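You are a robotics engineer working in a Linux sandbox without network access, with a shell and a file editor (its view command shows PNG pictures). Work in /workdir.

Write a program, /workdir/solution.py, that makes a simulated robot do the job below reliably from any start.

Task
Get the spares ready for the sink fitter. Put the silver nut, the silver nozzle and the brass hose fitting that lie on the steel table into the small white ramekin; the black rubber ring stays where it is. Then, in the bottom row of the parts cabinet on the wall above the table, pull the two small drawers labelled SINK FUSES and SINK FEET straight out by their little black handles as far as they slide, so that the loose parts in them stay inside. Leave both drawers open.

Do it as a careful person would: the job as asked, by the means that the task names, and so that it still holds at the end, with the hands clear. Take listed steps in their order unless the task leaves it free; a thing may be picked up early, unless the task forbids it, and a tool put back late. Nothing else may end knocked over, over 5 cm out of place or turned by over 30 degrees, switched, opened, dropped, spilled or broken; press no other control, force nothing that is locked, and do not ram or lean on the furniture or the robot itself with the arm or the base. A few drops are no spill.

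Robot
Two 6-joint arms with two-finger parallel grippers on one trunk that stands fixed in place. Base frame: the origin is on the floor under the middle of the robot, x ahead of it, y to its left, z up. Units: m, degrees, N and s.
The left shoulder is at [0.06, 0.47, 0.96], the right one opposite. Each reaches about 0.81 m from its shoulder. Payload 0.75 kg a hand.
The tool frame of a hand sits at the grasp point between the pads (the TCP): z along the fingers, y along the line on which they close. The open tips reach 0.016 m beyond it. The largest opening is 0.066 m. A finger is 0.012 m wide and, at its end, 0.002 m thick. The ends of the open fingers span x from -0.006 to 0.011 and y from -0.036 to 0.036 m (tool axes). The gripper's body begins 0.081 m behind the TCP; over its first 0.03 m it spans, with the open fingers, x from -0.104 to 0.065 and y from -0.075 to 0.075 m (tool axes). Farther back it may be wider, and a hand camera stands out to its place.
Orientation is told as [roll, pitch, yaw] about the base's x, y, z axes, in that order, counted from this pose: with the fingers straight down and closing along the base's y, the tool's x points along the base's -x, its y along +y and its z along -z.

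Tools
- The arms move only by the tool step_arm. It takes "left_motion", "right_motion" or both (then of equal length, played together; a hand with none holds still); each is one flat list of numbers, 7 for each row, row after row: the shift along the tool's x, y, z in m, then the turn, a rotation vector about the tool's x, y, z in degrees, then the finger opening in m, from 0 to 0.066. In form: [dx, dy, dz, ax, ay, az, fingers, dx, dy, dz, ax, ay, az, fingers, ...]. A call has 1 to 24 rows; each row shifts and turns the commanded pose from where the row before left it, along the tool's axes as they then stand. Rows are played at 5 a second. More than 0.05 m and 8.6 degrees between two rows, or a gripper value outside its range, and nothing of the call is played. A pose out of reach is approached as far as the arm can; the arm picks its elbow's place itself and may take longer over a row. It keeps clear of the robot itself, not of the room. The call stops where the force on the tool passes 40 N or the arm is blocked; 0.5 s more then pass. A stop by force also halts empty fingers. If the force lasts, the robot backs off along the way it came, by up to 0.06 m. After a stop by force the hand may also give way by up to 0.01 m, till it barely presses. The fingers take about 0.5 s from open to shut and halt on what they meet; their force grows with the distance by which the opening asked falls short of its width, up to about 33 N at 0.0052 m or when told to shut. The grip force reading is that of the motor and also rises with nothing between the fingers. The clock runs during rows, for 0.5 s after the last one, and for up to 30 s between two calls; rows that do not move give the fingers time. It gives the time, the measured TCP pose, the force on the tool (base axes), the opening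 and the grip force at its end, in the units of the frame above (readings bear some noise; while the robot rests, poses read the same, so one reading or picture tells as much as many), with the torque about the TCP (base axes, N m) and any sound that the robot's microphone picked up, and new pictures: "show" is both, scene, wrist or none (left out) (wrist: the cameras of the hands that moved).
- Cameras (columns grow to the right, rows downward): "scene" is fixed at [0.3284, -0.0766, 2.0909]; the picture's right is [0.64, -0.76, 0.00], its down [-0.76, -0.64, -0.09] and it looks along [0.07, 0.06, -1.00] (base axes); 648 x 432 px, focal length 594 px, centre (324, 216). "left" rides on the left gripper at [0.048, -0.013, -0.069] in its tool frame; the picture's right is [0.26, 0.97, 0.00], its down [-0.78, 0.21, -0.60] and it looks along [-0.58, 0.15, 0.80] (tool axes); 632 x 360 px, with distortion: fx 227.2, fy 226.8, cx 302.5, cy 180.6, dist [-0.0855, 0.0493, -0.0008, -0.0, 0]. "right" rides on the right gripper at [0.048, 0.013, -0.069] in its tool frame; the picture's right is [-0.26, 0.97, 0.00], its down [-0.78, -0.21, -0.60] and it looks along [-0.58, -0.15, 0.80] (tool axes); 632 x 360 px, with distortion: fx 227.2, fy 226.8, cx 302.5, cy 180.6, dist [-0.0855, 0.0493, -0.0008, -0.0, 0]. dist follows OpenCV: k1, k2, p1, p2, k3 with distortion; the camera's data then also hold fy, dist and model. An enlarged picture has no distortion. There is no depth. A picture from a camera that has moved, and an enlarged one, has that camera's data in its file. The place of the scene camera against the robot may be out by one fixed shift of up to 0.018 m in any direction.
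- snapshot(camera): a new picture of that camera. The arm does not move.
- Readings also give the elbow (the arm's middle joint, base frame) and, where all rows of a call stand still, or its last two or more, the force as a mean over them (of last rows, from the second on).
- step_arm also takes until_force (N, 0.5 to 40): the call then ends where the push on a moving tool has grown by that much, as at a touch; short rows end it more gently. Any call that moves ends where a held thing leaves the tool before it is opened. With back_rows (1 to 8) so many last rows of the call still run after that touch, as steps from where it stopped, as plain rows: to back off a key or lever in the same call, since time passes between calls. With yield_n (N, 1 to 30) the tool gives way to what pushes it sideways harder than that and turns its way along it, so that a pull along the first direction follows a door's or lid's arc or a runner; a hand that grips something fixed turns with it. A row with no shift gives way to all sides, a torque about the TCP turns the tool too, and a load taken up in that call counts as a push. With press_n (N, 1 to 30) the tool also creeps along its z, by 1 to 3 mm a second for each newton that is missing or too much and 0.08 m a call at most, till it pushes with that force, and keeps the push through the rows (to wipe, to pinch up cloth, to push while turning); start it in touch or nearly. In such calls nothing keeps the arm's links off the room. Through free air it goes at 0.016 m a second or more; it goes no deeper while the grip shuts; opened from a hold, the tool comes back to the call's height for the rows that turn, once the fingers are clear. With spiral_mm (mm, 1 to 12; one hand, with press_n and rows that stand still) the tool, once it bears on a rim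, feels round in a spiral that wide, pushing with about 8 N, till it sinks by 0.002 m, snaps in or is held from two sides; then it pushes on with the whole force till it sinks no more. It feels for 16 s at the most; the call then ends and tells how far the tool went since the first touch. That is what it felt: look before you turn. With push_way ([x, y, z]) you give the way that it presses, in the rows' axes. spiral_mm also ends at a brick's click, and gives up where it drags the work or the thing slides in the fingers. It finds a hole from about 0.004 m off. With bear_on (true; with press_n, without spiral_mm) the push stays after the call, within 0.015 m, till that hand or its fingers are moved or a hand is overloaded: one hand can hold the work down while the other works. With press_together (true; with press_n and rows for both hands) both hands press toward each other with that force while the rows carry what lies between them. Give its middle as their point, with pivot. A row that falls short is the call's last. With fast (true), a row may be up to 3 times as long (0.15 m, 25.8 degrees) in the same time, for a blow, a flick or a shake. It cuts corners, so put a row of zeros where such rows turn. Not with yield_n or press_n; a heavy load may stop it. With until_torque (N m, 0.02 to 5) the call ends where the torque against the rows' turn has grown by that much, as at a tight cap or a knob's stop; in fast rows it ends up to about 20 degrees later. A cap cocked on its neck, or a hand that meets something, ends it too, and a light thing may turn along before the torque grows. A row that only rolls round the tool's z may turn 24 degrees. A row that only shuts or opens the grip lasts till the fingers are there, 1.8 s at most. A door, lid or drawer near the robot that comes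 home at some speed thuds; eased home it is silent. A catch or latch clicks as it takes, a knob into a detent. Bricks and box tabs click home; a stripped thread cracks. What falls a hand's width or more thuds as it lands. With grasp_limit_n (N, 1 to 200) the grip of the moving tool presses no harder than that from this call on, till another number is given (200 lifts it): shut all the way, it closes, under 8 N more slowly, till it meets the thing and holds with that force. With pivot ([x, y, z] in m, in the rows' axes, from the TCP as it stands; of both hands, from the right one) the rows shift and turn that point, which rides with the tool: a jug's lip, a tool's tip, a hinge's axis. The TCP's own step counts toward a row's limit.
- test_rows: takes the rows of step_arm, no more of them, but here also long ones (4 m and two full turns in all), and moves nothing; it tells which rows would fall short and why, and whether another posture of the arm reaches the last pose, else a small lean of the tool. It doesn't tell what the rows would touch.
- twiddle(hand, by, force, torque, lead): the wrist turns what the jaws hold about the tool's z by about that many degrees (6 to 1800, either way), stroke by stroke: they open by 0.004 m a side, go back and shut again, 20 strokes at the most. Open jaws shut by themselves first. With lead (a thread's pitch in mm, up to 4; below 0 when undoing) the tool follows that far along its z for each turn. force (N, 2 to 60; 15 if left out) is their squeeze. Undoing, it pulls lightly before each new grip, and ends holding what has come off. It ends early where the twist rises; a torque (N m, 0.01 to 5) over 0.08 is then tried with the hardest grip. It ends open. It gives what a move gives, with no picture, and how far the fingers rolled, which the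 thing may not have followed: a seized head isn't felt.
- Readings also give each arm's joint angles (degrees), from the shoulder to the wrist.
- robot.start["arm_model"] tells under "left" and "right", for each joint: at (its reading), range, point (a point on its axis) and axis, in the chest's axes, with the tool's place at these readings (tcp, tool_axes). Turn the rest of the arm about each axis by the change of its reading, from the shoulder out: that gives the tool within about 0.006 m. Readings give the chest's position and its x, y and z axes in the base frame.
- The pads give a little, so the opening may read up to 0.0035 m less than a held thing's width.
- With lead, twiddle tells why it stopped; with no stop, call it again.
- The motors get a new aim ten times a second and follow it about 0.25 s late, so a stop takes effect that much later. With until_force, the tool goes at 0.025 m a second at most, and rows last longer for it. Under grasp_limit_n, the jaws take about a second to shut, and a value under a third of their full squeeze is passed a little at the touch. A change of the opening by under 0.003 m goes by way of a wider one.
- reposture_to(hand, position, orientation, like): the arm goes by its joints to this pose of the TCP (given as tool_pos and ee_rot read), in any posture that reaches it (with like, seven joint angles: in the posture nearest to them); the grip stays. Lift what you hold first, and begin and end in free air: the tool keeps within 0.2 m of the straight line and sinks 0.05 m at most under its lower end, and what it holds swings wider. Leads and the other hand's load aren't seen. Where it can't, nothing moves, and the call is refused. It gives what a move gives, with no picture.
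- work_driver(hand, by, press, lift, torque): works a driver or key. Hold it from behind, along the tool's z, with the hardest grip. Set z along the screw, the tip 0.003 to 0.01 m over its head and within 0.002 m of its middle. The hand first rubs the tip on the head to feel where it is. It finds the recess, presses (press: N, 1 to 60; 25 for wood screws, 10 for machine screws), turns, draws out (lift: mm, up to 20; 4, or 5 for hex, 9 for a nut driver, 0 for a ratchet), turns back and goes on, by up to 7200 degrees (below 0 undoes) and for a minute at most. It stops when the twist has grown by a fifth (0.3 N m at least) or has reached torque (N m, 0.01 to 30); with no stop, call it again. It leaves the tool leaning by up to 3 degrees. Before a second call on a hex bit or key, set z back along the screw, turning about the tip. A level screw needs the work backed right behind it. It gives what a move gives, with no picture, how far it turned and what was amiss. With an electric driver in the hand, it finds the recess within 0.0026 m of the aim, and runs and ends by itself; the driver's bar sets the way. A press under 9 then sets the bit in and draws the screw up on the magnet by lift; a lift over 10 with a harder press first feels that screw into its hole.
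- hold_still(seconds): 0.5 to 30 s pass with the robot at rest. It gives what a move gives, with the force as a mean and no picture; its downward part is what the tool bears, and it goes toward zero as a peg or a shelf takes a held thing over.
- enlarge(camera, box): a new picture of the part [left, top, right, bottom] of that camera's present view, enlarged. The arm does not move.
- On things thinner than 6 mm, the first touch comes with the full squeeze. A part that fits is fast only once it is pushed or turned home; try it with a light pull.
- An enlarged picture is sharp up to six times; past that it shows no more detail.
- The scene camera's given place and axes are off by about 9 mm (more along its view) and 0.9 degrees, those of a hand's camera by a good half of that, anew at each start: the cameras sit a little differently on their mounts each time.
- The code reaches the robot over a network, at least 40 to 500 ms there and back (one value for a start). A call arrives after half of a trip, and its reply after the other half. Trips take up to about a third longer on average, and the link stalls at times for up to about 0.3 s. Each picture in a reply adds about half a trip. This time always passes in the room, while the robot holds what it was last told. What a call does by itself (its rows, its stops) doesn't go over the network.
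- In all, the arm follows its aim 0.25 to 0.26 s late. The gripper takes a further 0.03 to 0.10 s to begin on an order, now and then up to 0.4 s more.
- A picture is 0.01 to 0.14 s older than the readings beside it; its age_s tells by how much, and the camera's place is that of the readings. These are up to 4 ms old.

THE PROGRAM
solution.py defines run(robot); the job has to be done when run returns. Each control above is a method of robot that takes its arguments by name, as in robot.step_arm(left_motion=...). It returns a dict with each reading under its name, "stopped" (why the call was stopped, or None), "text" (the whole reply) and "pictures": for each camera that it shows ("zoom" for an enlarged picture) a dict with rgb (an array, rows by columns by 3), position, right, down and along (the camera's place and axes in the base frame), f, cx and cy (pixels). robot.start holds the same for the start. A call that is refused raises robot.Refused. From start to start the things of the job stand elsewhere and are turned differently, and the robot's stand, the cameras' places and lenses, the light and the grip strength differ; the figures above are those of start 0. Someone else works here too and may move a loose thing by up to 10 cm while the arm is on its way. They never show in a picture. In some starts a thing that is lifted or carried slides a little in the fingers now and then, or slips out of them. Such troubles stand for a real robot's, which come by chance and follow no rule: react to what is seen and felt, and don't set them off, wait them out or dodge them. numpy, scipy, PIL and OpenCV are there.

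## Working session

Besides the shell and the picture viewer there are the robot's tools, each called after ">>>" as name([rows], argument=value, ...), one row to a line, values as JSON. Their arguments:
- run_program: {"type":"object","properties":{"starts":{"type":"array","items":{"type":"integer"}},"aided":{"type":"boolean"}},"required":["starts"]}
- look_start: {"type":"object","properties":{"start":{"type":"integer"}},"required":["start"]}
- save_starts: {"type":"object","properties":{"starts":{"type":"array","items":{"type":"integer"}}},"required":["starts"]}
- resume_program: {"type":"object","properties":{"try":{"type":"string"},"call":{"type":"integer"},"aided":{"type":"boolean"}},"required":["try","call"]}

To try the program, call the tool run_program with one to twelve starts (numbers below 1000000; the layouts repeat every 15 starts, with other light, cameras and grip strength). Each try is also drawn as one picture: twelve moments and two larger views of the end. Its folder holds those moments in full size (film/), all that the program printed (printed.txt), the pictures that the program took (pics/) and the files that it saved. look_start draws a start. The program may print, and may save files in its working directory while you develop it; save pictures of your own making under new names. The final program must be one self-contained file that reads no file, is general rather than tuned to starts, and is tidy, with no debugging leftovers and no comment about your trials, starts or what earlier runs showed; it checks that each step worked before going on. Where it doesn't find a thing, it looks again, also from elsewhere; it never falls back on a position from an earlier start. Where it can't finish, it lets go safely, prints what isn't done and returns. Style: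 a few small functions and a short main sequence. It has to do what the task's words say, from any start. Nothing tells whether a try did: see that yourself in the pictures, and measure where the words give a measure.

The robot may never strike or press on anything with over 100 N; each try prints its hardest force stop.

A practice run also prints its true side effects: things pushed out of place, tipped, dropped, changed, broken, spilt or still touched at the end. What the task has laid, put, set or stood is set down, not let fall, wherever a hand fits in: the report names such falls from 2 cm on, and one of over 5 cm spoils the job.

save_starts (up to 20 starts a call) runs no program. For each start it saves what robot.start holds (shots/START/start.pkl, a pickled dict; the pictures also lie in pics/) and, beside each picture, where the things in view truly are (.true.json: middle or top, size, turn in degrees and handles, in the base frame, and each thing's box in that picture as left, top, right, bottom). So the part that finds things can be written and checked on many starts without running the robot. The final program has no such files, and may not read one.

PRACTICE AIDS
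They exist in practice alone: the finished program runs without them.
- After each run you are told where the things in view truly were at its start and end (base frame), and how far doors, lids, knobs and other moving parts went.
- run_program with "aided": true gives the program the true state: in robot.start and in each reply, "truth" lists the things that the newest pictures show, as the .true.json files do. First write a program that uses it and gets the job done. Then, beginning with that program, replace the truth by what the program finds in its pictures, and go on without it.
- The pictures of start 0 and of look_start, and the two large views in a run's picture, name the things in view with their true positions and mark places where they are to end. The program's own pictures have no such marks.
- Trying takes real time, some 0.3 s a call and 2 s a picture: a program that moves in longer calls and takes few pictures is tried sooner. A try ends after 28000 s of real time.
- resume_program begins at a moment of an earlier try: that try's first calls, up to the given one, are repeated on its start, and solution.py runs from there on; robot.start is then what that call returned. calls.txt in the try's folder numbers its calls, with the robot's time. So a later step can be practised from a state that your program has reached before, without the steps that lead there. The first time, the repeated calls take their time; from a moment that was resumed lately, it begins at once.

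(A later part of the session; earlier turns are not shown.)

```bash
cd /workdir/dev; cat p4_job.py
```

```text
# ---------------------------------------------------------------- the parts

GRIP_HEIGHTS = {"nut": (0.0105, 0.0105), "nozzle": (0.0165, 0.013), "hose fitting": (0.025, 0.021)}    # highest, lowest
JAWS = 0.046
RIM = TABLE_Z + SHAPES["ramekin"].height
GRAIN = {**dict.fromkeys(SHAPES, 0.0003), "ramekin": 0.0006}


def find(arm, name, place, reach):
    """The best fit of a thing, however it may lie, that the hand camera shows within reach of a place."""
    shape, grain, fits = SHAPES[name], GRAIN[name], [NO_FIT]
    view = arm.look(place, shape.height + reach)
    tilt = min(250 * reach, 10)
    leeway = np.diag([reach, reach, min(reach, 0.025), *np.radians([tilt, tilt, 13])])
    for way in ("upright", "fallen") if name in PARTS else ("upright",):
        guesses = [shape.resting(place, turn) for turn in shape.turns(way)]
        tries = int(1.5e6 * reach / len(guesses) ** 0.5)
        for fit in best_of((view.fit(shape, pose, leeway, grain, 4 * grain, tries) for pose in guesses), 6):
            fit = view.fit(shape, fit.pose, view.leeway(fit.pose[:3, 3], 0.003, 0.008, 4, 13), grain, grain)
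            whole = view.shows(apply(fit.pose, shape.hull)).mean() > 0.75
            if whole and arm.world.off_table(fit.pose[:3, 3]) < 0.02 and right_colour(view, name, fit.pose):
                fits.append(fit)
    return best_of(fits)[0]


def track(arm, name, pose, reach, tilt):
    """The fit of a thing close to where the hand expects it."""
    shape, grain = SHAPES[name], GRAIN[name]
    view = arm.look(apply(pose, shape.middle), shape.height + reach)
    leeway = np.diag([reach, reach, reach, *np.radians([tilt, tilt, 13])])
    return view.fit(shape, pose, leeway, grain, 3 * grain, 20000, 20, toll=0.04)


def steer_by(arm, name, fit):
    """Learn from a fit of a thing on the table how far off the hand truly is."""
    shape, place = SHAPES[name], arm.world.middle(name)
    arm.world.things[name] = known = shape.resting(place, standing(fit.pose))
    arm.take_bearing(fit.pose @ frame(shape.middle), known @ frame(shape.middle), np.multiply([1, 1, 0], upright(known)))


def spot(arm, name, reach):
    """Steer by a thing if the hand camera sees it about where it is thought to be. True if so."""
    place = arm.world.middle(name)
    near = find(arm, name, place, reach)
    there = near.score > 0.5 or near.score > max(0.36, find(arm, name, place, 0.06).score - 0.08)
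    if there:
        steer_by(arm, name, near)
    return there


def close_in(arm, name, goal, within, reach):
    """Go to a pose beside a thing. True if the picture agrees that the hand is there."""
    arm.settle(goal, within)
    arm.pause()
    fit = track(arm, name, arm.world.things[name], reach, 3)
    if fit.score < 0.27:
        raise Trouble(f"lost sight of the {name}")
    steer_by(arm, name, fit)
    return length((goal - arm.pose)[:3, 3]) < within + 0.0005


def hand_turns(arm, place):
    """The ways in which a hand might point at a place."""
    x, y, _ = place - SHOULDER[arm.side]
    headings, pitches = np.meshgrid(np.degrees(np.arctan2(y, x)) + np.arange(-60, 61, 10), np.arange(25, 90, 5))
    return pointing(headings.ravel(), pitches.ravel())


def ease(arm, poses, opening, skip=()):
    """How well an arm can take each pose: with room about it, a bent elbow and an untwisted wrist."""
    q = arm.joints(poses)
    value, able = np.full(len(q), -np.inf), reachable(q) & (q[:, 4] > 0.2)
    if able.any():
        q, gap = q[able], arm.clearance(q[able], opening, skip)
        comfort = np.interp(q[:, 2], [0, 0.47, 0.6], [-9.4, 1.4, 1.8]) - 0.2 * abs(q[:, 3]) - 0.15 * abs(q[:, 5])
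        value[able] = np.where(gap > 0.001, 150 * np.minimum(gap, 0.005) + comfort, -np.inf)
    return value


def ramekin_pitch(arm):
    """The steepest pitch at which an arm reaches into the ramekin with ease."""
    place = arm.world.middle("ramekin") if "ramekin" in arm.world.things else arm.world.room[:3, 3] + TABLE_Z * UP
    turns = hand_turns(arm, place)
    value = ease(arm, frame(place + 0.01 * turns[:, :, 2] * [1, 1, 0], turns), 0.02, skip=SHAPES) - 0.5 * turns[:, 2, 2]
    return pitch_of(turns[value.argmax()])


def plan_grip(arm, name, pose):
    """The worth of an arm's best grip on a part that lies so, and the tool's pose for it.

    The grip is as deep, and as steep, as the way into the ramekin allows, and leaves the camera's view free.
    """
    place, pitch = apply(pose, SHAPES[name].middle), np.clip(ramekin_pitch(arm), 0.6, 1.2)
    turns = hand_turns(arm, place)
    corner = [*place[:2], TABLE_Z + (np.interp(pitch, [0.7, 1.1], GRIP_HEIGHTS[name]) if upright(pose) else 0.003)]
    grips = frame(corner + 0.002 * np.cross(turns[:, :, 1], UP), turns) @ frame(-FINGER_CORNER)
    ways = [grips, grips @ frame(-0.03 * UP), grips @ frame(-0.06 * UP), frame(0.04 * UP) @ grips]
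    sight = arm.world.gaps(np.linspace(place, apply(ways[1], arm.lens.eye), 12)[2:], [name]).min(0)
    value = np.min([ease(arm, way, JAWS, [name]) for way in ways], 0)
    value += 100 * np.minimum(sight - 0.01, 0) - abs(pitch_of(turns) - pitch)
    if not upright(pose):
        along = abs(turns[:, :, 1] @ pose[:3, 2])
        value -= 4 * np.minimum(along, np.arccos(along) + 0.3)
    return value.max(), grips[value.argmax()]


def plan_look(arm, place, tried=()):
    """The worth and the pose of a steep look at a place, past the fingers, and from elsewhere than before."""
    side = arm.lens.eye[1]
    spots = np.array([[0, 5 * side, 0.1], [0.02, -7 * side, 0.1]])
    poses = (frame(place, hand_turns(arm, place))[:, None] @ frame(-spots)).reshape(-1, 4, 4)
    value = np.minimum(ease(arm, poses, arm.grip), ease(arm, frame(-0.015 * UP) @ poses, arm.grip))
    value -= 2 * abs(pitch_of(poses) - 1.15) + sum(3 * (length((poses - pose)[:, :3, 3]) < 0.06) for pose in tried)
    if arm.load:
        value -= 20 * np.maximum(arm.world.off_table(poses[:, :3, 3]), -0.08)
    return value.max(), poses[value.argmax()]


def face(arm, name):
    """Go to where the hand camera sees a thing, and sees it where the scene camera does."""
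    world, reach, tried = arm.world, 0.02 if arm.bearings else 0.04, []
    for _ in range(3):
        place = world.middle(name)
        worth, pose = plan_look(arm, place, tried)
        if worth == -np.inf:
            raise Trouble(f"the {arm.side} arm has no view of the {name}")
        arm.travel(pose)
        arm.calibrate()
        if spot(arm, name, reach):
            return
        arm.rest()
        seen = world.survey([thing for thing in SHAPES if not arm.load or thing != arm.load[0]])
        if name not in seen:
            world.things.pop(name)
        if name not in world.things:
            break
        if length(world.middle(name) - place) < 0.008:
            reach, tried = 0.05, tried + [pose]
    raise Trouble(f"the {name} is no longer where it was")


def pick_up(arm, name):
    world, shape = arm.world, SHAPES[name]
    arm.fingers(JAWS)
    face(arm, name)
    worth, grip = plan_grip(arm, name, world.things[name])
    if worth == -np.inf:
        raise Trouble(f"the {arm.side} arm has no grip on the {name}")
    arm.travel(grip @ frame(-0.06 * UP))
    close_in(arm, name, grip @ frame(-0.06 * UP), 0.008, 0.016)
    close_in(arm, name, grip @ frame(-0.025 * UP), 0.004, 0.008)
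    any(close_in(arm, name, grip, 0.0015, 0.004) for _ in range(4))
    held = np.linalg.inv(arm.pose) @ world.things[name]
    arm.fingers(0)
    if arm.width < 0.007:
        arm.fingers(JAWS)
        raise Trouble(f"the fingers missed the {name}")
    arm.load = name, frame([0, -apply(held, shape.middle)[1], 0]) @ held
    del world.things[name]
    world.stowed.pop(name, None)
    arm.glide(frame(0.04 * UP) @ arm.pose)


def check_load(arm):
    """See whether the part has slid in the fingers."""
    name, held = arm.load
    fit = track(arm, name, arm.pose @ held, 0.01, 25)
    if fit.score > 0.33:
        arm.load = name, np.linalg.inv(arm.pose) @ fit.pose


def holding_over(load, places, turns, level):
    """Tool poses that hold a load's middle over these places, with its lowest point on a level."""
    name, held = load
    places = places - turns @ apply(held, SHAPES[name].middle)
    places[..., 2] = level - (turns[..., 2, :] @ apply(held, SHAPES[name].hull).T).min(-1)
    return frame(places, turns)


def free_slots(world, name):
    """Places in the ramekin and their worth for a part: clear of the others, and leaving room for the next."""
    radius, grid = SHAPES[name].radius, np.mgrid[-0.024:0.025:0.004, -0.024:0.025:0.004, 0:1].reshape(3, -1).T
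    grid = grid[length(grid) < 0.034 - radius]
    gaps = np.full(len(grid), 0.02)
    for place, inner, outer, _ in world.tubes(skip=["ramekin"]):
        gaps = np.minimum(gaps, length((world.middle("ramekin") + grid - place)[:, :2]) - outer)
    spare = np.minimum(gaps, length(grid - grid[:, None]) - radius).max(1) * (len(world.stowed) < len(PARTS) - 1)
    return world.middle("ramekin") + grid, 150 * (np.minimum(gaps - radius - 0.005, 0) + spare - spare.max())


def rise_to_clear(world, poses, balls):
    """By how much each pose has to be raised till the balls that it carries are clear of all things."""
    points, margins, rise = spread_out(poses, balls[:, :3]), balls[:, 3] + 0.002, np.zeros(len(poses))
    for place, inner, outer, top in world.tubes():
        out = length(points[..., :2] - place[:2])
        over = (out > inner - margins) & (out < outer + margins)
        rise = np.maximum(rise, (over * (top + margins - points[..., 2])).max(1))
    return rise


def plan_release(arm, load, width):
    """The worth and the pose of the best hold for letting go of a load: low in the ramekin, and upright."""
    (name, held), balls, plans = load, hand_balls(width + 0.006, load), []
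    slots, worth = free_slots(arm.world, name)
    for turn in hand_turns(arm, arm.world.middle("ramekin")):
        poses = holding_over(load, slots, turn, FLOOR_Z + 0.001)
        falls = rise_to_clear(arm.world, poses, balls)
        tilt = np.arccos(np.clip(turn[2] @ held[:3, 2], -1, 1))
        value = worth - 90 * falls - 300 * np.maximum(falls - 0.016, 0) - min(tilt, 0.8) ** 2
        plans += [(value[k], frame(falls[k] * UP) @ poses[k]) for k in np.argsort(-value)[:4]]
    value, poses = map(np.array, zip(*plans))
    value += np.minimum(ease(arm, poses, width, SHAPES), ease(arm, frame(0.05 * UP) @ poses, width, SHAPES))
    return value.max(), poses[value.argmax()]


def release_pose(arm):
    worth, pose = plan_release(arm, arm.load, arm.width)
    if worth == -np.inf:
        raise Trouble(f"the {arm.side} arm can't reach into the ramekin")
    return pose


def over_rim(arm, pose):
    """A release pose, raised till the load hangs just over the rim, and drawn in from the ramekin's wall."""
    place = 0.3 * arm.world.middle("ramekin") + 0.7 * apply(pose @ arm.load[1], SHAPES[arm.load[0]].middle)
    return holding_over(arm.load, place, pose[:3, :3], RIM + 0.012)


def let_go(arm):
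    """Open the fingers a little and lift them clear."""
    (name, held), arm.load = arm.load, None
    arm.world.note(name, arm.pose @ held)
    arm.fingers(arm.width + 0.009)
    arm.glide(frame(0.05 * UP) @ arm.pose, 0.008)


def put_in_ramekin(arm):
    """Carry the load low to the ramekin, lower it and let go; if it is held up on the way down, try again."""
    for short in (0.01, 0.01, 0.02):
        arm.travel(over_rim(arm, release_pose(arm)))
        if not spot(arm, "ramekin", 0.02):
            face(arm, "ramekin")
        check_load(arm)
        goal = release_pose(arm)
        arm.travel(over_rim(arm, goal))
        close_in(arm, "ramekin", over_rim(arm, goal), 0.005, 0.01)
        arm.lower(goal)
        if (arm.pose - goal)[2, 3] < short:
            return let_go(arm)
        arm.glide(over_rim(arm, arm.pose))
    raise Trouble(f"the {arm.load[0]} doesn't go into the ramekin")


def set_down(arm):
    """Set the load on the table, straight below."""
    name, held = arm.load
    arm.lower(holding_over(arm.load, apply(arm.pose @ held, SHAPES[name].middle), arm.pose[:3, :3], TABLE_Z - 0.004))
    let_go(arm)


def put_on_table(arm, origin, taker):
    """Set the load down on a free place near its origin, where the taker has a good grip on it."""
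    world, (name, _) = arm.world, arm.load
    arm.glide(frame(0.04 * UP) @ arm.pose)
    check_load(arm)
    held = arm.load[1]
    turns = hand_turns(arm, origin)
    tilts = np.arccos(np.clip(turns[:, 2] @ held[:3, 2], -1, 1))
    best = -np.inf, None
    for place in world.places(0.03, 0.05):
        if world.gaps(place[None] + 0.04 * UP)[0] > 0.035:
            poses = holding_over(arm.load, place, turns, TABLE_Z)
            value = np.minimum(ease(arm, poses, JAWS), ease(arm, frame(0.04 * UP) @ poses, JAWS)) - 4 * tilts
            if value.max() > -np.inf:
                pose = poses[value.argmax()]
                worth = value.max() - 3 * length(place - origin) + plan_grip(taker, name, pose @ held)[0]
                best = max(best, (worth, pose), key=lambda plan: plan[0])
    if best[1] is None:
        raise Trouble(f"no place for the {name}")
    arm.travel(frame(0.04 * UP) @ best[1])
    set_down(arm)


def scout(arms, name):
    """Look for a thing with the hand cameras, first where the scene camera can't see, and tell it from the others."""
    world = arms[0].world
    for place in sorted(world.places(0.1, 0.05), key=world.in_sight):
        plans = {arm: plan_look(arm, place) for arm in arms}
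        other, arm = sorted(arms, key=lambda arm: plans[arm][0])
        if plans[arm][0] > -np.inf:
            other.rest()
            arm.travel(plans[arm][1])
            arm.calibrate()
            fit = find(arm, name, place, 0.06)
            rivals = (find(arm, rival, apply(fit.pose, SHAPES[name].middle), 0.025) for rival in ("ring", *PARTS) if rival != name)
            if fit.score > 0.42 and all(rival.merit < fit.merit for rival in rivals):
                return world.note(name, fit.pose)
    raise Trouble(f"the {name} is nowhere to be seen")


def fetch(arms, name):
    """Take a part to the ramekin or, if no arm reaches both, to where the other arm can fetch it."""
    world = arms[0].world
    for thing in ("ramekin", name):
        if thing not in world.things:
            scout(arms, thing)
    if name not in world.things:
        return
    origin, pose = world.middle(name), world.things[name]
    grips = {arm: plan_grip(arm, name, pose) for arm in arms}
    releases = {arm: plan_release(arm, (name, np.linalg.inv(grips[arm][1]) @ pose), 0.014)[0] for arm in arms}
    relay = max(releases.values()) - 2
    worths = {arm: grips[arm][0] + max(releases[arm], relay) for arm in arms}
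    other, arm = sorted(arms, key=worths.get)
    if worths[arm] == -np.inf:
        raise Trouble(f"the {name} or the ramekin is out of reach")
    other.rest()
    pick_up(arm, name)
    try:
        if releases[arm] > relay:
            put_in_ramekin(arm)
    finally:
        if arm.load:
            put_on_table(arm, origin, max(arms, key=releases.get))


def stand_clear(arms):
    """Let go of whatever is held, and bring both arms to rest."""
    for arm in arms:
        if arm.load:
            set_down(arm)
        arm.rest()


def stow_parts(arms):
    """Fetch parts till the scene camera shows all of them in the ramekin."""
    world, tries = arms[0].world, dict.fromkeys(PARTS, 5)
    while True:
        stand_clear(arms)
        world.survey()
        name = next((name for name in world.left_out() if tries[name]), None)
        if not name:
            return
        tries[name] -= 1
        attempt(fetch, arms, name)


# ---------------------------------------------------------------- the drawers

SWING = 110    # degrees that the hand turns for each metre of pull, which keeps the elbow bent


def handle_grip(world, column, back=0.0, out=0.0):
    """The tool's pose for a handle, from below and from the right; or that pose drawn back and out from the wall."""
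    pulled = world.pulled.get(column, 0)
    turn = rot("XZX", [-25, 35 + SWING * pulled, 90])
    return world.room @ frame(handle_place(column, 0, pulled + out), turn) @ frame([-0.003, 0, -0.006 - back])


def fronts_in_view(world, view, column):
    """The shape of the shut drawers that a view shows, from a column on to the left."""
    places = [handle_place(near, row) for near in range(6)[column:column + 3] for row in range(4) if row or near not in world.pulled]
    shown = [place for place, point in zip(places, apply(world.room, places)) if view.shows(point) and not world.hidden(point, view.eye)]
    return drawer_fronts(shown or places, 0.004)


def sight_cabinet(arm, column, reach, tilt):
    """Learn where the hand truly is from the shut drawers that its camera has in view."""
    world = arm.world
    handle = apply(world.room, handle_place(column))
    view = arm.look(handle, 0.3)
    shape, turns = fronts_in_view(world, view, column), np.radians(tilt) * np.eye(3)
    lever = view.outline(shape, world.room)[0].mean(0) - arm.pose[:3, 3]
    leeway = np.block([[reach * np.eye(3), 0 * turns], [np.cross(turns, lever), turns]])
    fit = view.fit(shape, world.room, leeway, 0.001, 0.004, int(4e6 * reach), 25)
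    fit = view.fit(shape, fit.pose, view.leeway(handle, 0.006, 0.01, 3, 3), 0.0006, 0.0015)
    if fit.score < 0.38:
        raise Trouble("the drawer fronts were not made out")
    handle = frame(handle_place(column, 0, world.pulled.get(column, 0)))
    arm.take_bearing(fit.pose @ handle, world.room @ handle, [1, 1, 1])


def find_corner(arm, out):
    """Get the hand's bearing at the cabinet. The drawers look alike, but none lies right of its corner or below it."""
    world = arm.world
    arm.travel(handle_grip(world, 0, 0.06, out))
    arm.calibrate()
    sight_cabinet(arm, 0, 0.075, 14)
    for cell in ((-1, 0), (0, -1)):
        place = apply(world.room, handle_place(*cell))
        view = arm.look(place, 0.3)
        if view.fit(drawer_fronts([handle_place(*cell)], 0.002), world.room, view.leeway(place, 0.004, 0.004), 0.0006, 0.001).score > 0.4:
            arm.bearings.pop()
            arm.take_bearing(world.room @ frame(handle_place(*cell)), world.room @ frame(handle_place(0)), [1, 1, 1])
    return True


def read_label(arm, column, back):
    """The wanted label that a drawer bears, if any, read from so far back."""
    world = arm.world
    arm.travel(handle_grip(world, column, back, 0.05))
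    sight_cabinet(arm, column, 0.03, 6)
    view = arm.look(apply(world.room, handle_place(column, 0.35, FRONT)), 0.06)
    misfit, label = min((label_misfit(view, world.room, handle_place(column), label), label) for label in LABELS)
    return label if misfit < 0.36 else None


def find_drawers(arm):
    """Go along the bottom row, as far as the arm reaches, till the wanted labels are found. Gives their columns."""
    columns = {}
    arm.fingers(OPEN)
    for out, back in ((0.1, 0.06), (0.13, 0.1), (0.08, 0.03)):
        if len(columns) < len(LABELS) and attempt(find_corner, arm, out):
            for column in range(6):
                if len(columns) < len(LABELS) and reachable(arm.joints(handle_grip(arm.world, column, back, 0.05))):
                    columns[attempt(read_label, arm, column, back)] = column
                    columns.pop(None, None)
    return columns


def grip_handle(arm, column):
    world = arm.world
    arm.travel(handle_grip(world, column, 0.06, 0.05))
    sight_cabinet(arm, column, 0.025, 5)
    for back, out, within in ((0.03, 0.01, 0.004), (0, 0, 0.003)):
        arm.settle(handle_grip(world, column, back, out), within)
        sight_cabinet(arm, column, 0.012, 3)
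    arm.settle(handle_grip(world, column), 0.002)
    arm.fingers(0)
    if arm.width < 0.003:
        raise Trouble("the fingers missed the handle")


def draw_out(arm, column):
    """Pull slowly along the runners, stretch by stretch, and then in small steps. True if it felt the stop."""
    world, out = arm.world, arm.world.room[:3, 1]
    shut = arm.pose[:3, 3] @ out - world.pulled.setdefault(column, 0)
    stuck = False
    while not stuck and arm.width > 0.003 and world.pulled[column] < TRAVEL + 0.02:
        before = world.pulled[column]
        step = np.clip(TRAVEL - 0.005 - before, 0.006, 0.035)
        if step > 0.012:
            arm.relax()
        arm.glide(frame(step * out) @ arm.pose @ frame([0, 0, 0], rot("y", SWING * step)), step / 7)
        world.pulled[column] = arm.pose[:3, 3] @ out - shut
        stuck = world.pulled[column] < before + 0.003
    arm.relax()
    return stuck and arm.width > 0.003


def see_drawer(arm, column):
    """Look whether a drawer is about as far out as the hand felt, and else believe the picture."""
    world = arm.world
    sight_cabinet(arm, column, 0.02, 4)
    view = arm.look(apply(world.room, handle_place(column)), 0.3)
    shape, slide = drawer_fronts([handle_place(column)], 0.001), np.c_[[[0.004], [0.01], [0.004]] * world.room[:3, :3].T, np.zeros((3, 3))]
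    fit, = best_of(view.fit(shape, world.room @ frame([0, out, 0]), slide, 0.0006, 0.002) for out in np.arange(0, 0.15, 0.015))
    seen = min((np.linalg.inv(world.room) @ fit.pose)[1, 3], TRAVEL)
    if fit.score > 0.35 and abs(seen - world.pulled[column]) > 0.018:
        world.pulled[column] = seen


def pull_drawer(arm, column):
    """True if the drawer has come to its stop and stays there."""
    arm.fingers(0.032)
    try:
        grip_handle(arm, column)
        at_stop = draw_out(arm, column)
    finally:
        arm.fingers(0.032)
        arm.glide(arm.pose @ frame(-0.05 * UP))
    see_drawer(arm, column)
    return at_stop and arm.world.pulled[column] > TRAVEL - 0.007


def open_drawers(arm):
    """Pull the drawers from left to right, since the hand comes from the right. Gives the labels of the open ones."""
    columns = find_drawers(arm)
    return [label for label in sorted(columns, key=columns.get, reverse=True)
            if any(attempt(pull_drawer, arm, columns[label]) for _ in range(6))]


# ---------------------------------------------------------------- the job

def attempt(step, *arguments):
    """Gives what a step gives; if it runs into trouble, says so and gives None."""
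    try:
        return step(*arguments)
    except Trouble as trouble:
        print(trouble)


def run(robot):
    world = attempt(World, robot)
    if not world:
        print("Not done: the parts are not in the ramekin and the drawers are shut.")
        return
    arms = [Arm(side, world) for side in ("right", "left")]
    attempt(stow_parts, arms)
    attempt(stand_clear, arms)
    opened = [] if arms[0].load else attempt(open_drawers, arms[0]) or []
    attempt(stand_clear, arms)
    undone = [f"the {name} is not in the ramekin" for name in world.left_out()]
    undone += [f"{label} is not fully open" for label in LABELS if label not in opened]
    print("Not done: " + "; ".join(undone) + "." if undone else "All done.")
```

```bash
cd /workdir/dev; cat p1_model.py p3_arm.py
```

```text
"""Put three spares into the ramekin, then pull two labelled drawers fully open.

Every place comes from the pictures: known shapes are fitted to their edges, first
with the scene camera and then, close up, with the camera of the working hand.
The constants are the shapes of the robot, the furniture and the parts, in metres.
"""
import itertools
from collections import namedtuple

import cv2
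import numpy as np
from scipy.optimize import least_squares
from scipy.spatial.transform import Rotation

PARTS = ("nut", "nozzle", "hose fitting")
LABELS = ("SINK FUSES", "SINK FEET")

# The robot.
SHOULDER = {"left": np.array([0.06, 0.47, 0.96]), "right": np.array([0.06, -0.47, 0.96])}
UPPER_ARM, FOREARM, HAND = 0.3059, 0.3, 0.1997
JOINT_LOW = np.radians([-170, -88, 15, -85, -100, -168])
JOINT_HIGH = np.radians([170, 80, 163, 85, 122, 168])
USUAL_ERROR = np.r_[np.radians([1.5, 1.5, 1.5, 4, 2.5, 2.5]), 0.012, 0.012, 0.006]    # of six joints and three axes
PLATE = np.array([[-0.24, -0.61, 0.0], [0.18, 0.61, 0.835]])
OTHER_ARM = {"left": np.array([[0, -0.65, 0], [0.26, -0.13, 1.35]]), "right": np.array([[0, 0.13, 0], [0.26, 0.65, 1.35]])}
OPEN = 0.066
FINGER_CORNER = np.array([0.008, 0, 0.016])

# The furniture, in the room frame: its origin is on the floor under the handle of the
# cabinet's bottom right drawer, x runs left along the wall and y out of the wall.
TABLE = np.array([[-0.087, -0.165], [0.61, 0.199]])
TABLE_Z, FLOOR_Z = 0.88, 0.885    # its top, and the ramekin's floor
HANDLE_Z, COLUMN, ROW, FRONT, TRAVEL = 1.228, 0.105, 0.085, -0.026, 0.13
CABINET = np.array([[-0.056, -0.19, 1.19], [0.581, FRONT, 1.54]])
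FURNITURE = np.array([
    CABINET,
    [[-0.035, -0.19, 1.22], [0.56, 0.004, 1.49]],     # its handles
    [[-1.5, -0.6, 0.0], [1.5, -0.19, 2.5]],           # wall
    [[-0.087, -0.19, 0.0], [0.61, -0.175, 0.96]],     # splashback
    [[-0.35, -0.19, 1.02], [-0.245, -0.065, 1.7]],    # can crusher
    [[-0.39, -0.19, 1.15], [-0.24, -0.06, 1.7]],      # its head
    [[0.385, 0.43, 0.0], [1.2, 1.5, 0.92]],           # side counter
    [[0.46, 0.45, 0.0], [1.2, 1.5, 1.03]],            # what stands on it
    [[0.6, 0.43, 0.0], [1.2, 1.5, 1.2]],
])
UP = np.array([0.0, 0, 1])


class Trouble(Exception):
    """A step did not work out."""


# ---------------------------------------------------------------- geometry

def rot(axes, angles):
    return Rotation.from_euler(axes, angles, degrees=True).as_matrix()


def frame(place, turn=np.eye(3)):
    """One pose or an array of poses, as 4 x 4 matrices."""
    pose = np.zeros((*np.broadcast_shapes(np.shape(place)[:-1], turn.shape[:-2]), 4, 4))
    pose[..., :3, :3], pose[..., :3, 3], pose[..., 3, 3] = turn, place, 1
    return pose


def apply(pose, points):
    return np.asarray(points) @ np.swapaxes(pose[..., :3, :3], -1, -2) + pose[..., :3, 3]


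def length(v):
    return np.linalg.norm(v, axis=-1)


def unit(v):
    return v / np.maximum(length(v), 1e-12)[..., None]


def between(start, end, shares):
    """Poses along the straight way from one pose to another."""
    shares = np.reshape(shares, (-1, 1))
    turn = Rotation.from_matrix(end[:3, :3] @ start[:3, :3].T).as_rotvec()
    return frame(start[:3, 3] + shares * (end - start)[:3, 3],
                 Rotation.from_rotvec(shares * turn).as_matrix() @ start[:3, :3])


def degrees_apart(a, b):
    return Rotation.from_matrix(a[:3, :3] @ b[:3, :3].T).magnitude() * 180 / np.pi


def upright(pose):
    return pose[2, 2] > 0.9


def levelling(pose):
    """The least turn that brings a pose's z axis upright."""
    return Rotation.align_vectors([UP], [pose[:3, 2]])[0].as_matrix()


def standing(pose):
    """A pose's turn, set level if it is about upright."""
    return levelling(pose) @ pose[:3, :3] if upright(pose) else pose[:3, :3]


def pitch_of(poses):
    """How steeply the fingers point down, in radians."""
    return np.arcsin(-poses[..., 2, 2])


def pointing(heading, pitch):
    """Tool axes with level jaws and the fingers `pitch` degrees below the horizon."""
    return rot("ZY", np.stack(np.broadcast_arrays(heading, 90 + pitch), -1))


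def forward(side, q):
    """Elbow places and tool poses for joint angles."""
    upper = Rotation.from_euler("ZY", q[..., :2])
    fore = upper * Rotation.from_rotvec(q[..., 2:3] * [0, 1, 0])
    tool = (fore * Rotation.from_euler("ZYZ", q[..., 3:])).as_matrix()
    elbow = SHOULDER[side] + upper.apply(UPPER_ARM * UP)
    return elbow, frame(elbow + fore.apply(FOREARM * UP) + HAND * tool[..., 2], tool)


def inverse(side, pose):
    """Joint angles for tool poses; the elbow comes out straight where they are too far."""
    x, y, z = (pose[..., :3, 3] - HAND * pose[..., :3, 2] - SHOULDER[side]).T
    bend = np.arccos(np.clip((x * x + y * y + z * z - UPPER_ARM ** 2 - FOREARM ** 2) / (2 * UPPER_ARM * FOREARM), -1, 1))
    lean = np.arctan2(np.hypot(x, y), z) - np.arctan2(FOREARM * np.sin(bend), UPPER_ARM + FOREARM * np.cos(bend))
    fore = Rotation.from_euler("ZY", np.stack([np.arctan2(y, x), lean + bend], -1))
    m = (fore.inv().as_matrix() @ pose[..., :3, :3]).T
    way = np.copysign(1, m[2, 0])
    return np.stack([np.arctan2(y, x), lean, bend, np.arctan2(way * m[2, 1], way * m[2, 0]),
                     way * np.arccos(np.clip(m[2, 2], -1, 1)), np.arctan2(way * m[1, 2], -way * m[0, 2])], -1)


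def reachable(q):
    return np.all((q > JOINT_LOW) & (q < JOINT_HIGH), -1) & (abs(q[..., 4]) > 0.15)


def gripper_balls(opening):
    """Balls (x, y, z, radius) in the tool frame that stand for the gripper."""
    balls = [[x, side * (opening / 2 + thick), 0.016 - back, 0] for back in np.linspace(0, 0.06, 16)
             for x in (0.008 + 0.28 * back, -0.003 - 0.36 * back) for thick in (0, 0.002 + 0.42 * back) for side in (-1, 1)]
    balls += [[x, y, -0.09, 0.018] for x in (-0.01, 0.01) for y in np.linspace(-0.062, 0.062, 7)]
    balls += [[0.052, y, -0.08, 0.014] for y in (-0.013, 0.013)]
    balls += [[-0.098, 0, -0.11, 0.03], [-0.065, 0, -0.12, 0.025]]
    return np.array(balls + [[0, 0, z, 0.038] for z in (-0.125, -0.16, -0.2)])


def spread_out(poses, points):
    """The same points, carried by each of an array of poses."""
    return points @ poses[:, :3, :3].transpose(0, 2, 1) + poses[:, None, :3, 3]


def box_gap(points, box):
    beyond = np.maximum(box[0] - points, points - box[1])
    return length(np.maximum(beyond, 0)) + np.minimum(beyond.max(-1), 0)


def tube_gap(points, place, inner, outer, top):
    """Distance to an upright tube that stands on the table."""
    section = np.stack([length(points[..., :2] - place[:2]), points[..., 2]], -1)
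    return box_gap(section, np.array([[inner, 0], [outer, top]]))


# ---------------------------------------------------------------- moving

def hand_balls(opening, load):
    if not load:
        return gripper_balls(opening)
    hull = apply(load[1], SHAPES[load[0]].hull[::3])
    return np.r_[gripper_balls(opening), np.c_[hull, np.zeros(len(hull))]]


class Arm:
    """One arm. Its goals are true tool poses; it learns from its camera how far its readings are off them."""

    def __init__(self, side, world):
        self.side, self.world, self.robot = side, world, world.robot
        self.read(self.robot.start)
        self.aim, self.grip = self.reading, OPEN
        self.sag, self.slack = np.zeros(6), np.zeros(6)
        self.offsets, self.shift, self.bearings = np.zeros(6), np.zeros(3), []
        self.lens = View(self.robot.start["pictures"][side], np.linalg.inv(self.reading))
        self.mount = NO_FIT
        self.load = None    # the name of the part in the hand and its pose in the tool frame

    def order(self, control, **arguments):
        """Call a control of the robot and take in its readings."""
        try:
            reply = getattr(self.robot, control)(**arguments)
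        except self.robot.Refused as refusal:
            raise Trouble(f"{control} was refused: {refusal}")
        self.read(reply)
        return reply

    def read(self, reply):
        turn = rot("xyz", reply[self.side + "_ee_rot"]) @ np.diag([-1.0, 1, -1])
        self.reading, self.width = frame(reply[self.side + "_tool_pos"], turn), reply[self.side + "_grip_width"]

    def true(self, q):
        """Where the elbow and the tool truly are when the joints read so."""
        elbow, tool = forward(self.side, q + self.offsets)
        return elbow + self.shift, frame(self.shift) @ tool

    @property
    def angles(self):
        return inverse(self.side, self.reading)

    @property
    def pose(self):
        return self.true(self.angles)[1]

    def joints(self, poses):
        return inverse(self.side, frame(-self.shift) @ poses) - self.offsets

    def take_bearing(self, seen, known, turns):
        """Take note that what the hand sees at one pose lies at another, and fit its errors to all such notes.

        `turns` tells about which of the three axes the sighting shows a turn. The newest place is met exactly.
        """
        weights = np.r_[np.full(3, 1 / 0.0025), np.divide(turns, np.radians(1.5))]
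        self.bearings.append((self.angles, np.linalg.inv(self.pose) @ seen, known, weights))
        q, in_hand, known, weights = map(np.array, zip(*self.bearings))

        def misses(errors):
            seen = frame(errors[6:]) @ forward(self.side, q + errors[:6])[1] @ in_hand
            return np.c_[(seen - known)[:, :3, 3], Rotation.from_matrix((seen @ np.linalg.inv(known))[:, :3, :3]).as_rotvec()]

        errors = USUAL_ERROR * least_squares(lambda x: np.r_[(weights * misses(USUAL_ERROR * x)).ravel(), x], np.zeros(9), loss="soft_l1").x
        self.offsets, self.shift = errors[:6], errors[6:] - misses(errors)[-1, :3]

    def clearance(self, q, opening, skip=()):
        """Least gap, for each row of joint angles, between the arm with its load and all else."""
        balls, (elbow, tool) = hand_balls(opening, self.load), self.true(q)
        links = [np.linspace(elbow, end, 8, axis=1) for end in (apply(tool, -HAND * UP), (elbow + SHOULDER[self.side]) / 2)]
        points = np.concatenate([spread_out(tool, balls[:, :3]), *links], 1)
        gaps = np.minimum(self.world.gaps(points, skip), box_gap(points, OTHER_ARM[self.side]))
        return (gaps - np.r_[balls[:, 3], np.full(16, 0.045)]).min(1)

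    def play(self, poses):
        """Send the commanded pose through these poses. False if the arm stopped on the way."""
        steps = [self.aim]
        for pose in poses:
            parts = int(max(length((pose - steps[-1])[:3, 3]) / 0.045, degrees_apart(pose, steps[-1]) / 8)) + 1
            steps += list(between(steps[-1], pose, np.arange(1, parts + 1) / parts))
        for first in range(1, len(steps), 24):
            rows, aim = [], self.aim
            for pose in steps[first:first + 24]:
                step, aim = np.linalg.inv(aim) @ pose, pose
                rows += [*step[:3, 3], *Rotation.from_matrix(step[:3, :3]).as_rotvec(degrees=True), self.grip]
            reply = self.order("step_arm", **{self.side + "_motion": [float(v) for v in rows]})
            stopped = reply["stopped"] or "short" in reply["text"]
            self.aim, self.slack = (self.reading, -self.sag) if stopped else (aim, self.slack)
            if self.load and self.width < 0.004:
                (name, held), self.load = self.load, None
                self.world.lose(name, self.pose @ held)
                raise Trouble(f"the {name} slipped out of the fingers")
            if stopped:
                return False
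        return True

    def follow(self, path, pace):
        """Go along a path of joint angles, the command leading by the joints' sag and friction."""
        reach = length((self.reading[:3, 3] - SHOULDER[self.side])[:2])
        band = np.radians([0.13, 0.45 + 1.05 * reach, 0.3, 0.1, 0.17, 0.05])
        self.sag = np.clip(inverse(self.side, self.aim) - self.angles - self.slack, -0.045, 0.045)
        strides = np.maximum(length(np.diff(forward(self.side, path)[1][:, :3, 3], axis=0)) / pace,
                             abs(np.diff(path, axis=0)).max(1) / (3.5 * pace))
        way = np.r_[0, np.cumsum(strides + 1e-6)]
        t = np.linspace(0, 1, int(1.2 * way[-1]) + 3)
        q = np.stack([np.interp((t + t * t * (3 - 2 * t)) / 2 * way[-1], way, joint) for joint in path.T], 1)
        commands = []
        for k in range(len(q)):
            ahead = np.clip((q[min(k + 3, len(q) - 1)] - q[k]) / np.radians(0.15), -1, 1) ** 3
            self.slack = self.slack + ahead * band - abs(ahead) * self.slack
            commands.append(q[k] + self.sag + self.slack)
        commands = np.array(commands)
        commands[:, 2] = np.maximum(commands[:, 2], 0.15)
        return self.play(forward(self.side, commands)[1])

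    def glide(self, goal, pace=0.012):
        """Go straight to a pose."""
        path = self.joints(between(self.pose, goal, np.linspace(0, 1, 9)))
        if path[:, 2].min() < 0.15 or np.ptp(np.sign(path[:, 4])):
            raise Trouble(f"out of the {self.side} arm's reach")
        return self.follow(path, pace)

    def settle(self, goal, within, pace=0.012):
        """Glide to a pose until the readings agree with it. True if they came to."""
        for _ in range(4):
            askew = degrees_apart(goal, self.pose) > 2
            if length((goal - self.pose)[:3, 3]) < within and not askew:
                break
            self.glide(goal if askew else frame(goal[:3, 3], self.pose[:3, :3]), pace)
        return length((goal - self.pose)[:3, 3]) < within + 0.002

    def pause(self):
        """Take back the lead that overcame the joints' friction, so that they don't creep on."""
        aim, self.slack = inverse(self.side, self.aim) - self.slack, np.zeros(6)
        self.play([forward(self.side, aim)[1]])

    def relax(self):
        """Stop pressing on whatever the hand touches."""
        self.slack = np.zeros(6)
        self.play([forward(self.side, self.angles + self.sag)[1]])

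    def lower(self, goal):
        """Sink to a pose, or onto what is in the way."""
        self.glide(frame(0.008 * UP) @ goal, 0.008)
        height, before = (self.pose - goal)[2, 3], np.inf
        while 0.003 < height < before - 0.002:
            self.glide(frame(max(height - 0.008, 0) * UP) @ goal, 0.008)
            height, before = (self.pose - goal)[2, 3], height
        self.relax()

    def fingers(self, opening):
        self.grip = float(np.clip(opening, 0, OPEN))
        self.play([self.aim] * 3)

    def back_off(self):
        """If the arm is close to something, shift the hand the way that gains the most room."""
        if self.clearance(self.angles[None], self.grip)[0] < 0.005:
            steps = 0.01 * unit(np.mgrid[-1:2, -1:2, -1:2].reshape(3, -1).T)
            paths = [self.joints(frame(count * steps) @ self.pose) for count in range(1, 6)]
            room = sum(np.where(reachable(q), self.clearance(q, self.grip), -1) for q in paths)
            self.glide(frame(5 * steps[room.argmax()]) @ self.pose)

    def detour(self, end):
        """A path of joint angles to `end`: the direct one if it is clear, else a short one by way of a third posture."""
        start, random = self.angles, np.random.default_rng(0)
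        first, last = self.clearance(np.array([start, end]), self.grip)
        best, least_cost, least_gap = None, np.inf, -np.inf
        for spread in [0] + [0.4, 0.2, 0.1, 0.04] * 60:
            via = best[15] + spread * random.normal(size=6) if spread else (start + end) / 2
            if spread and (not reachable(via) or via[4] * end[4] < 0 or via[2] < min(start[2], end[2])):
                continue
            path = np.r_[np.linspace(start, via, 16), np.linspace(via, end, 16)[1:]]
            way = np.r_[0, np.cumsum(length(np.diff(self.true(path)[1][:, :3, 3], axis=0)))]
            gaps, wanted = self.clearance(path, self.grip), np.minimum(first + 0.2 * way, last + 0.2 * (way[-1] - way))
            tight = (np.minimum(wanted, 0.025) - gaps).max()
            if not spread and tight < 0.002:
                return path
            cost = tight + 5 * max(min(first, last, 0) - gaps.min(), 0) + 0.04 * way[-1] + 0.004 * length(via - (start + end) / 2)
            if cost < least_cost:
                best, least_cost, least_gap = path, cost, gaps.min()
        if least_gap < min(first, last, 0) - 0.01:
            raise Trouble(f"no clear way for the {self.side} arm")
        return best

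    def travel(self, goal):
        """Go through free air to a pose."""
        end = self.joints(goal)
        if not reachable(end):
            raise Trouble(f"out of the {self.side} arm's reach")
        if end[4] * self.angles[4] < 0:
            self.flip_wrist(np.sign(end[4]))
        for _ in range(4):
            if self.follow(self.detour(end), 0.022 if self.load else 0.035) or length((goal - self.pose)[:3, 3]) < 0.02:
                return
        raise Trouble(f"the {self.side} arm keeps being stopped")

    def folded(self, lean, bend, wrist):
        """Joint angles that hold the hand over the robot's own plate, clear of the room."""
        return np.radians([-70 if self.side == "left" else 70, lean, bend, 0, wrist, 0])

    def flip_wrist(self, way):
        """Bend the wrist through straight to its other side: down for the table, up for the drawers."""
        self.travel(self.true(self.folded(-10, 102, -30 * way))[1])
        goal = forward(self.side, self.folded(-10, 102, 30 * way))[1]
        turn = Rotation.from_matrix(goal[:3, :3] @ np.diag([-1.0, 1, -1])).as_euler("xyz", degrees=True)
        like = [70, -21, 0, 113, 0, 30 * way, 0]
        self.order("reposture_to", hand=self.side, position=goal[:3, 3].tolist(), orientation=turn.tolist(), like=like)
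        self.aim = goal
        if degrees_apart(goal, self.reading) > 10:
            self.aim = self.reading
            raise Trouble(f"the {self.side} wrist did not come round")

    def rest(self):
        goal = self.true(self.folded(-16, 107, 74))[1]
        if length((goal - self.pose)[:3, 3]) > 0.04:
            self.back_off()
            self.travel(goal)

    def look(self, point, radius):
        """The hand camera's view of a ball round a point."""
        point, size = apply(np.linalg.inv(self.pose), point), self.lens.size
        half = size / 2 * np.clip(2 * radius * self.lens.f / length(point - self.lens.eye) / size[1], 0.25, 1)
        middle = np.clip(self.lens.project(apply(self.mount.pose, point)), half, size - half)
        box = [int(v) for v in (*middle - half, *middle + half)]
        picture = self.robot.enlarge(camera=self.side, box=box)["pictures"]["zoom"]
        self.reading = View(picture).pose @ np.linalg.inv(self.lens.pose)
        return View(picture, self.pose @ np.linalg.inv(self.reading @ self.mount.pose))

    def calibrate(self):
        """Learn from the fingertips how the camera sits on the hand, unless that is well known."""
        if self.mount.score < 0.9 and not self.load:
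            view = self.look(apply(self.pose, 0.01 * UP), 0.04)
            shape, pose = fingertips(self.width), self.pose
            pose = view.fit(shape, pose, view.leeway(pose[:3, 3], 0.016, 0.02), 0.0003, 0.0012, 60000).pose
            fit = view.fit(shape, pose, view.leeway(pose[:3, 3], 0.002, 0.004), 0.0003, 0.0003)
            if fit.score > max(self.mount.score, 0.5):
                self.mount = fit._replace(pose=self.mount.pose @ np.linalg.inv(self.pose) @ fit.pose)
```

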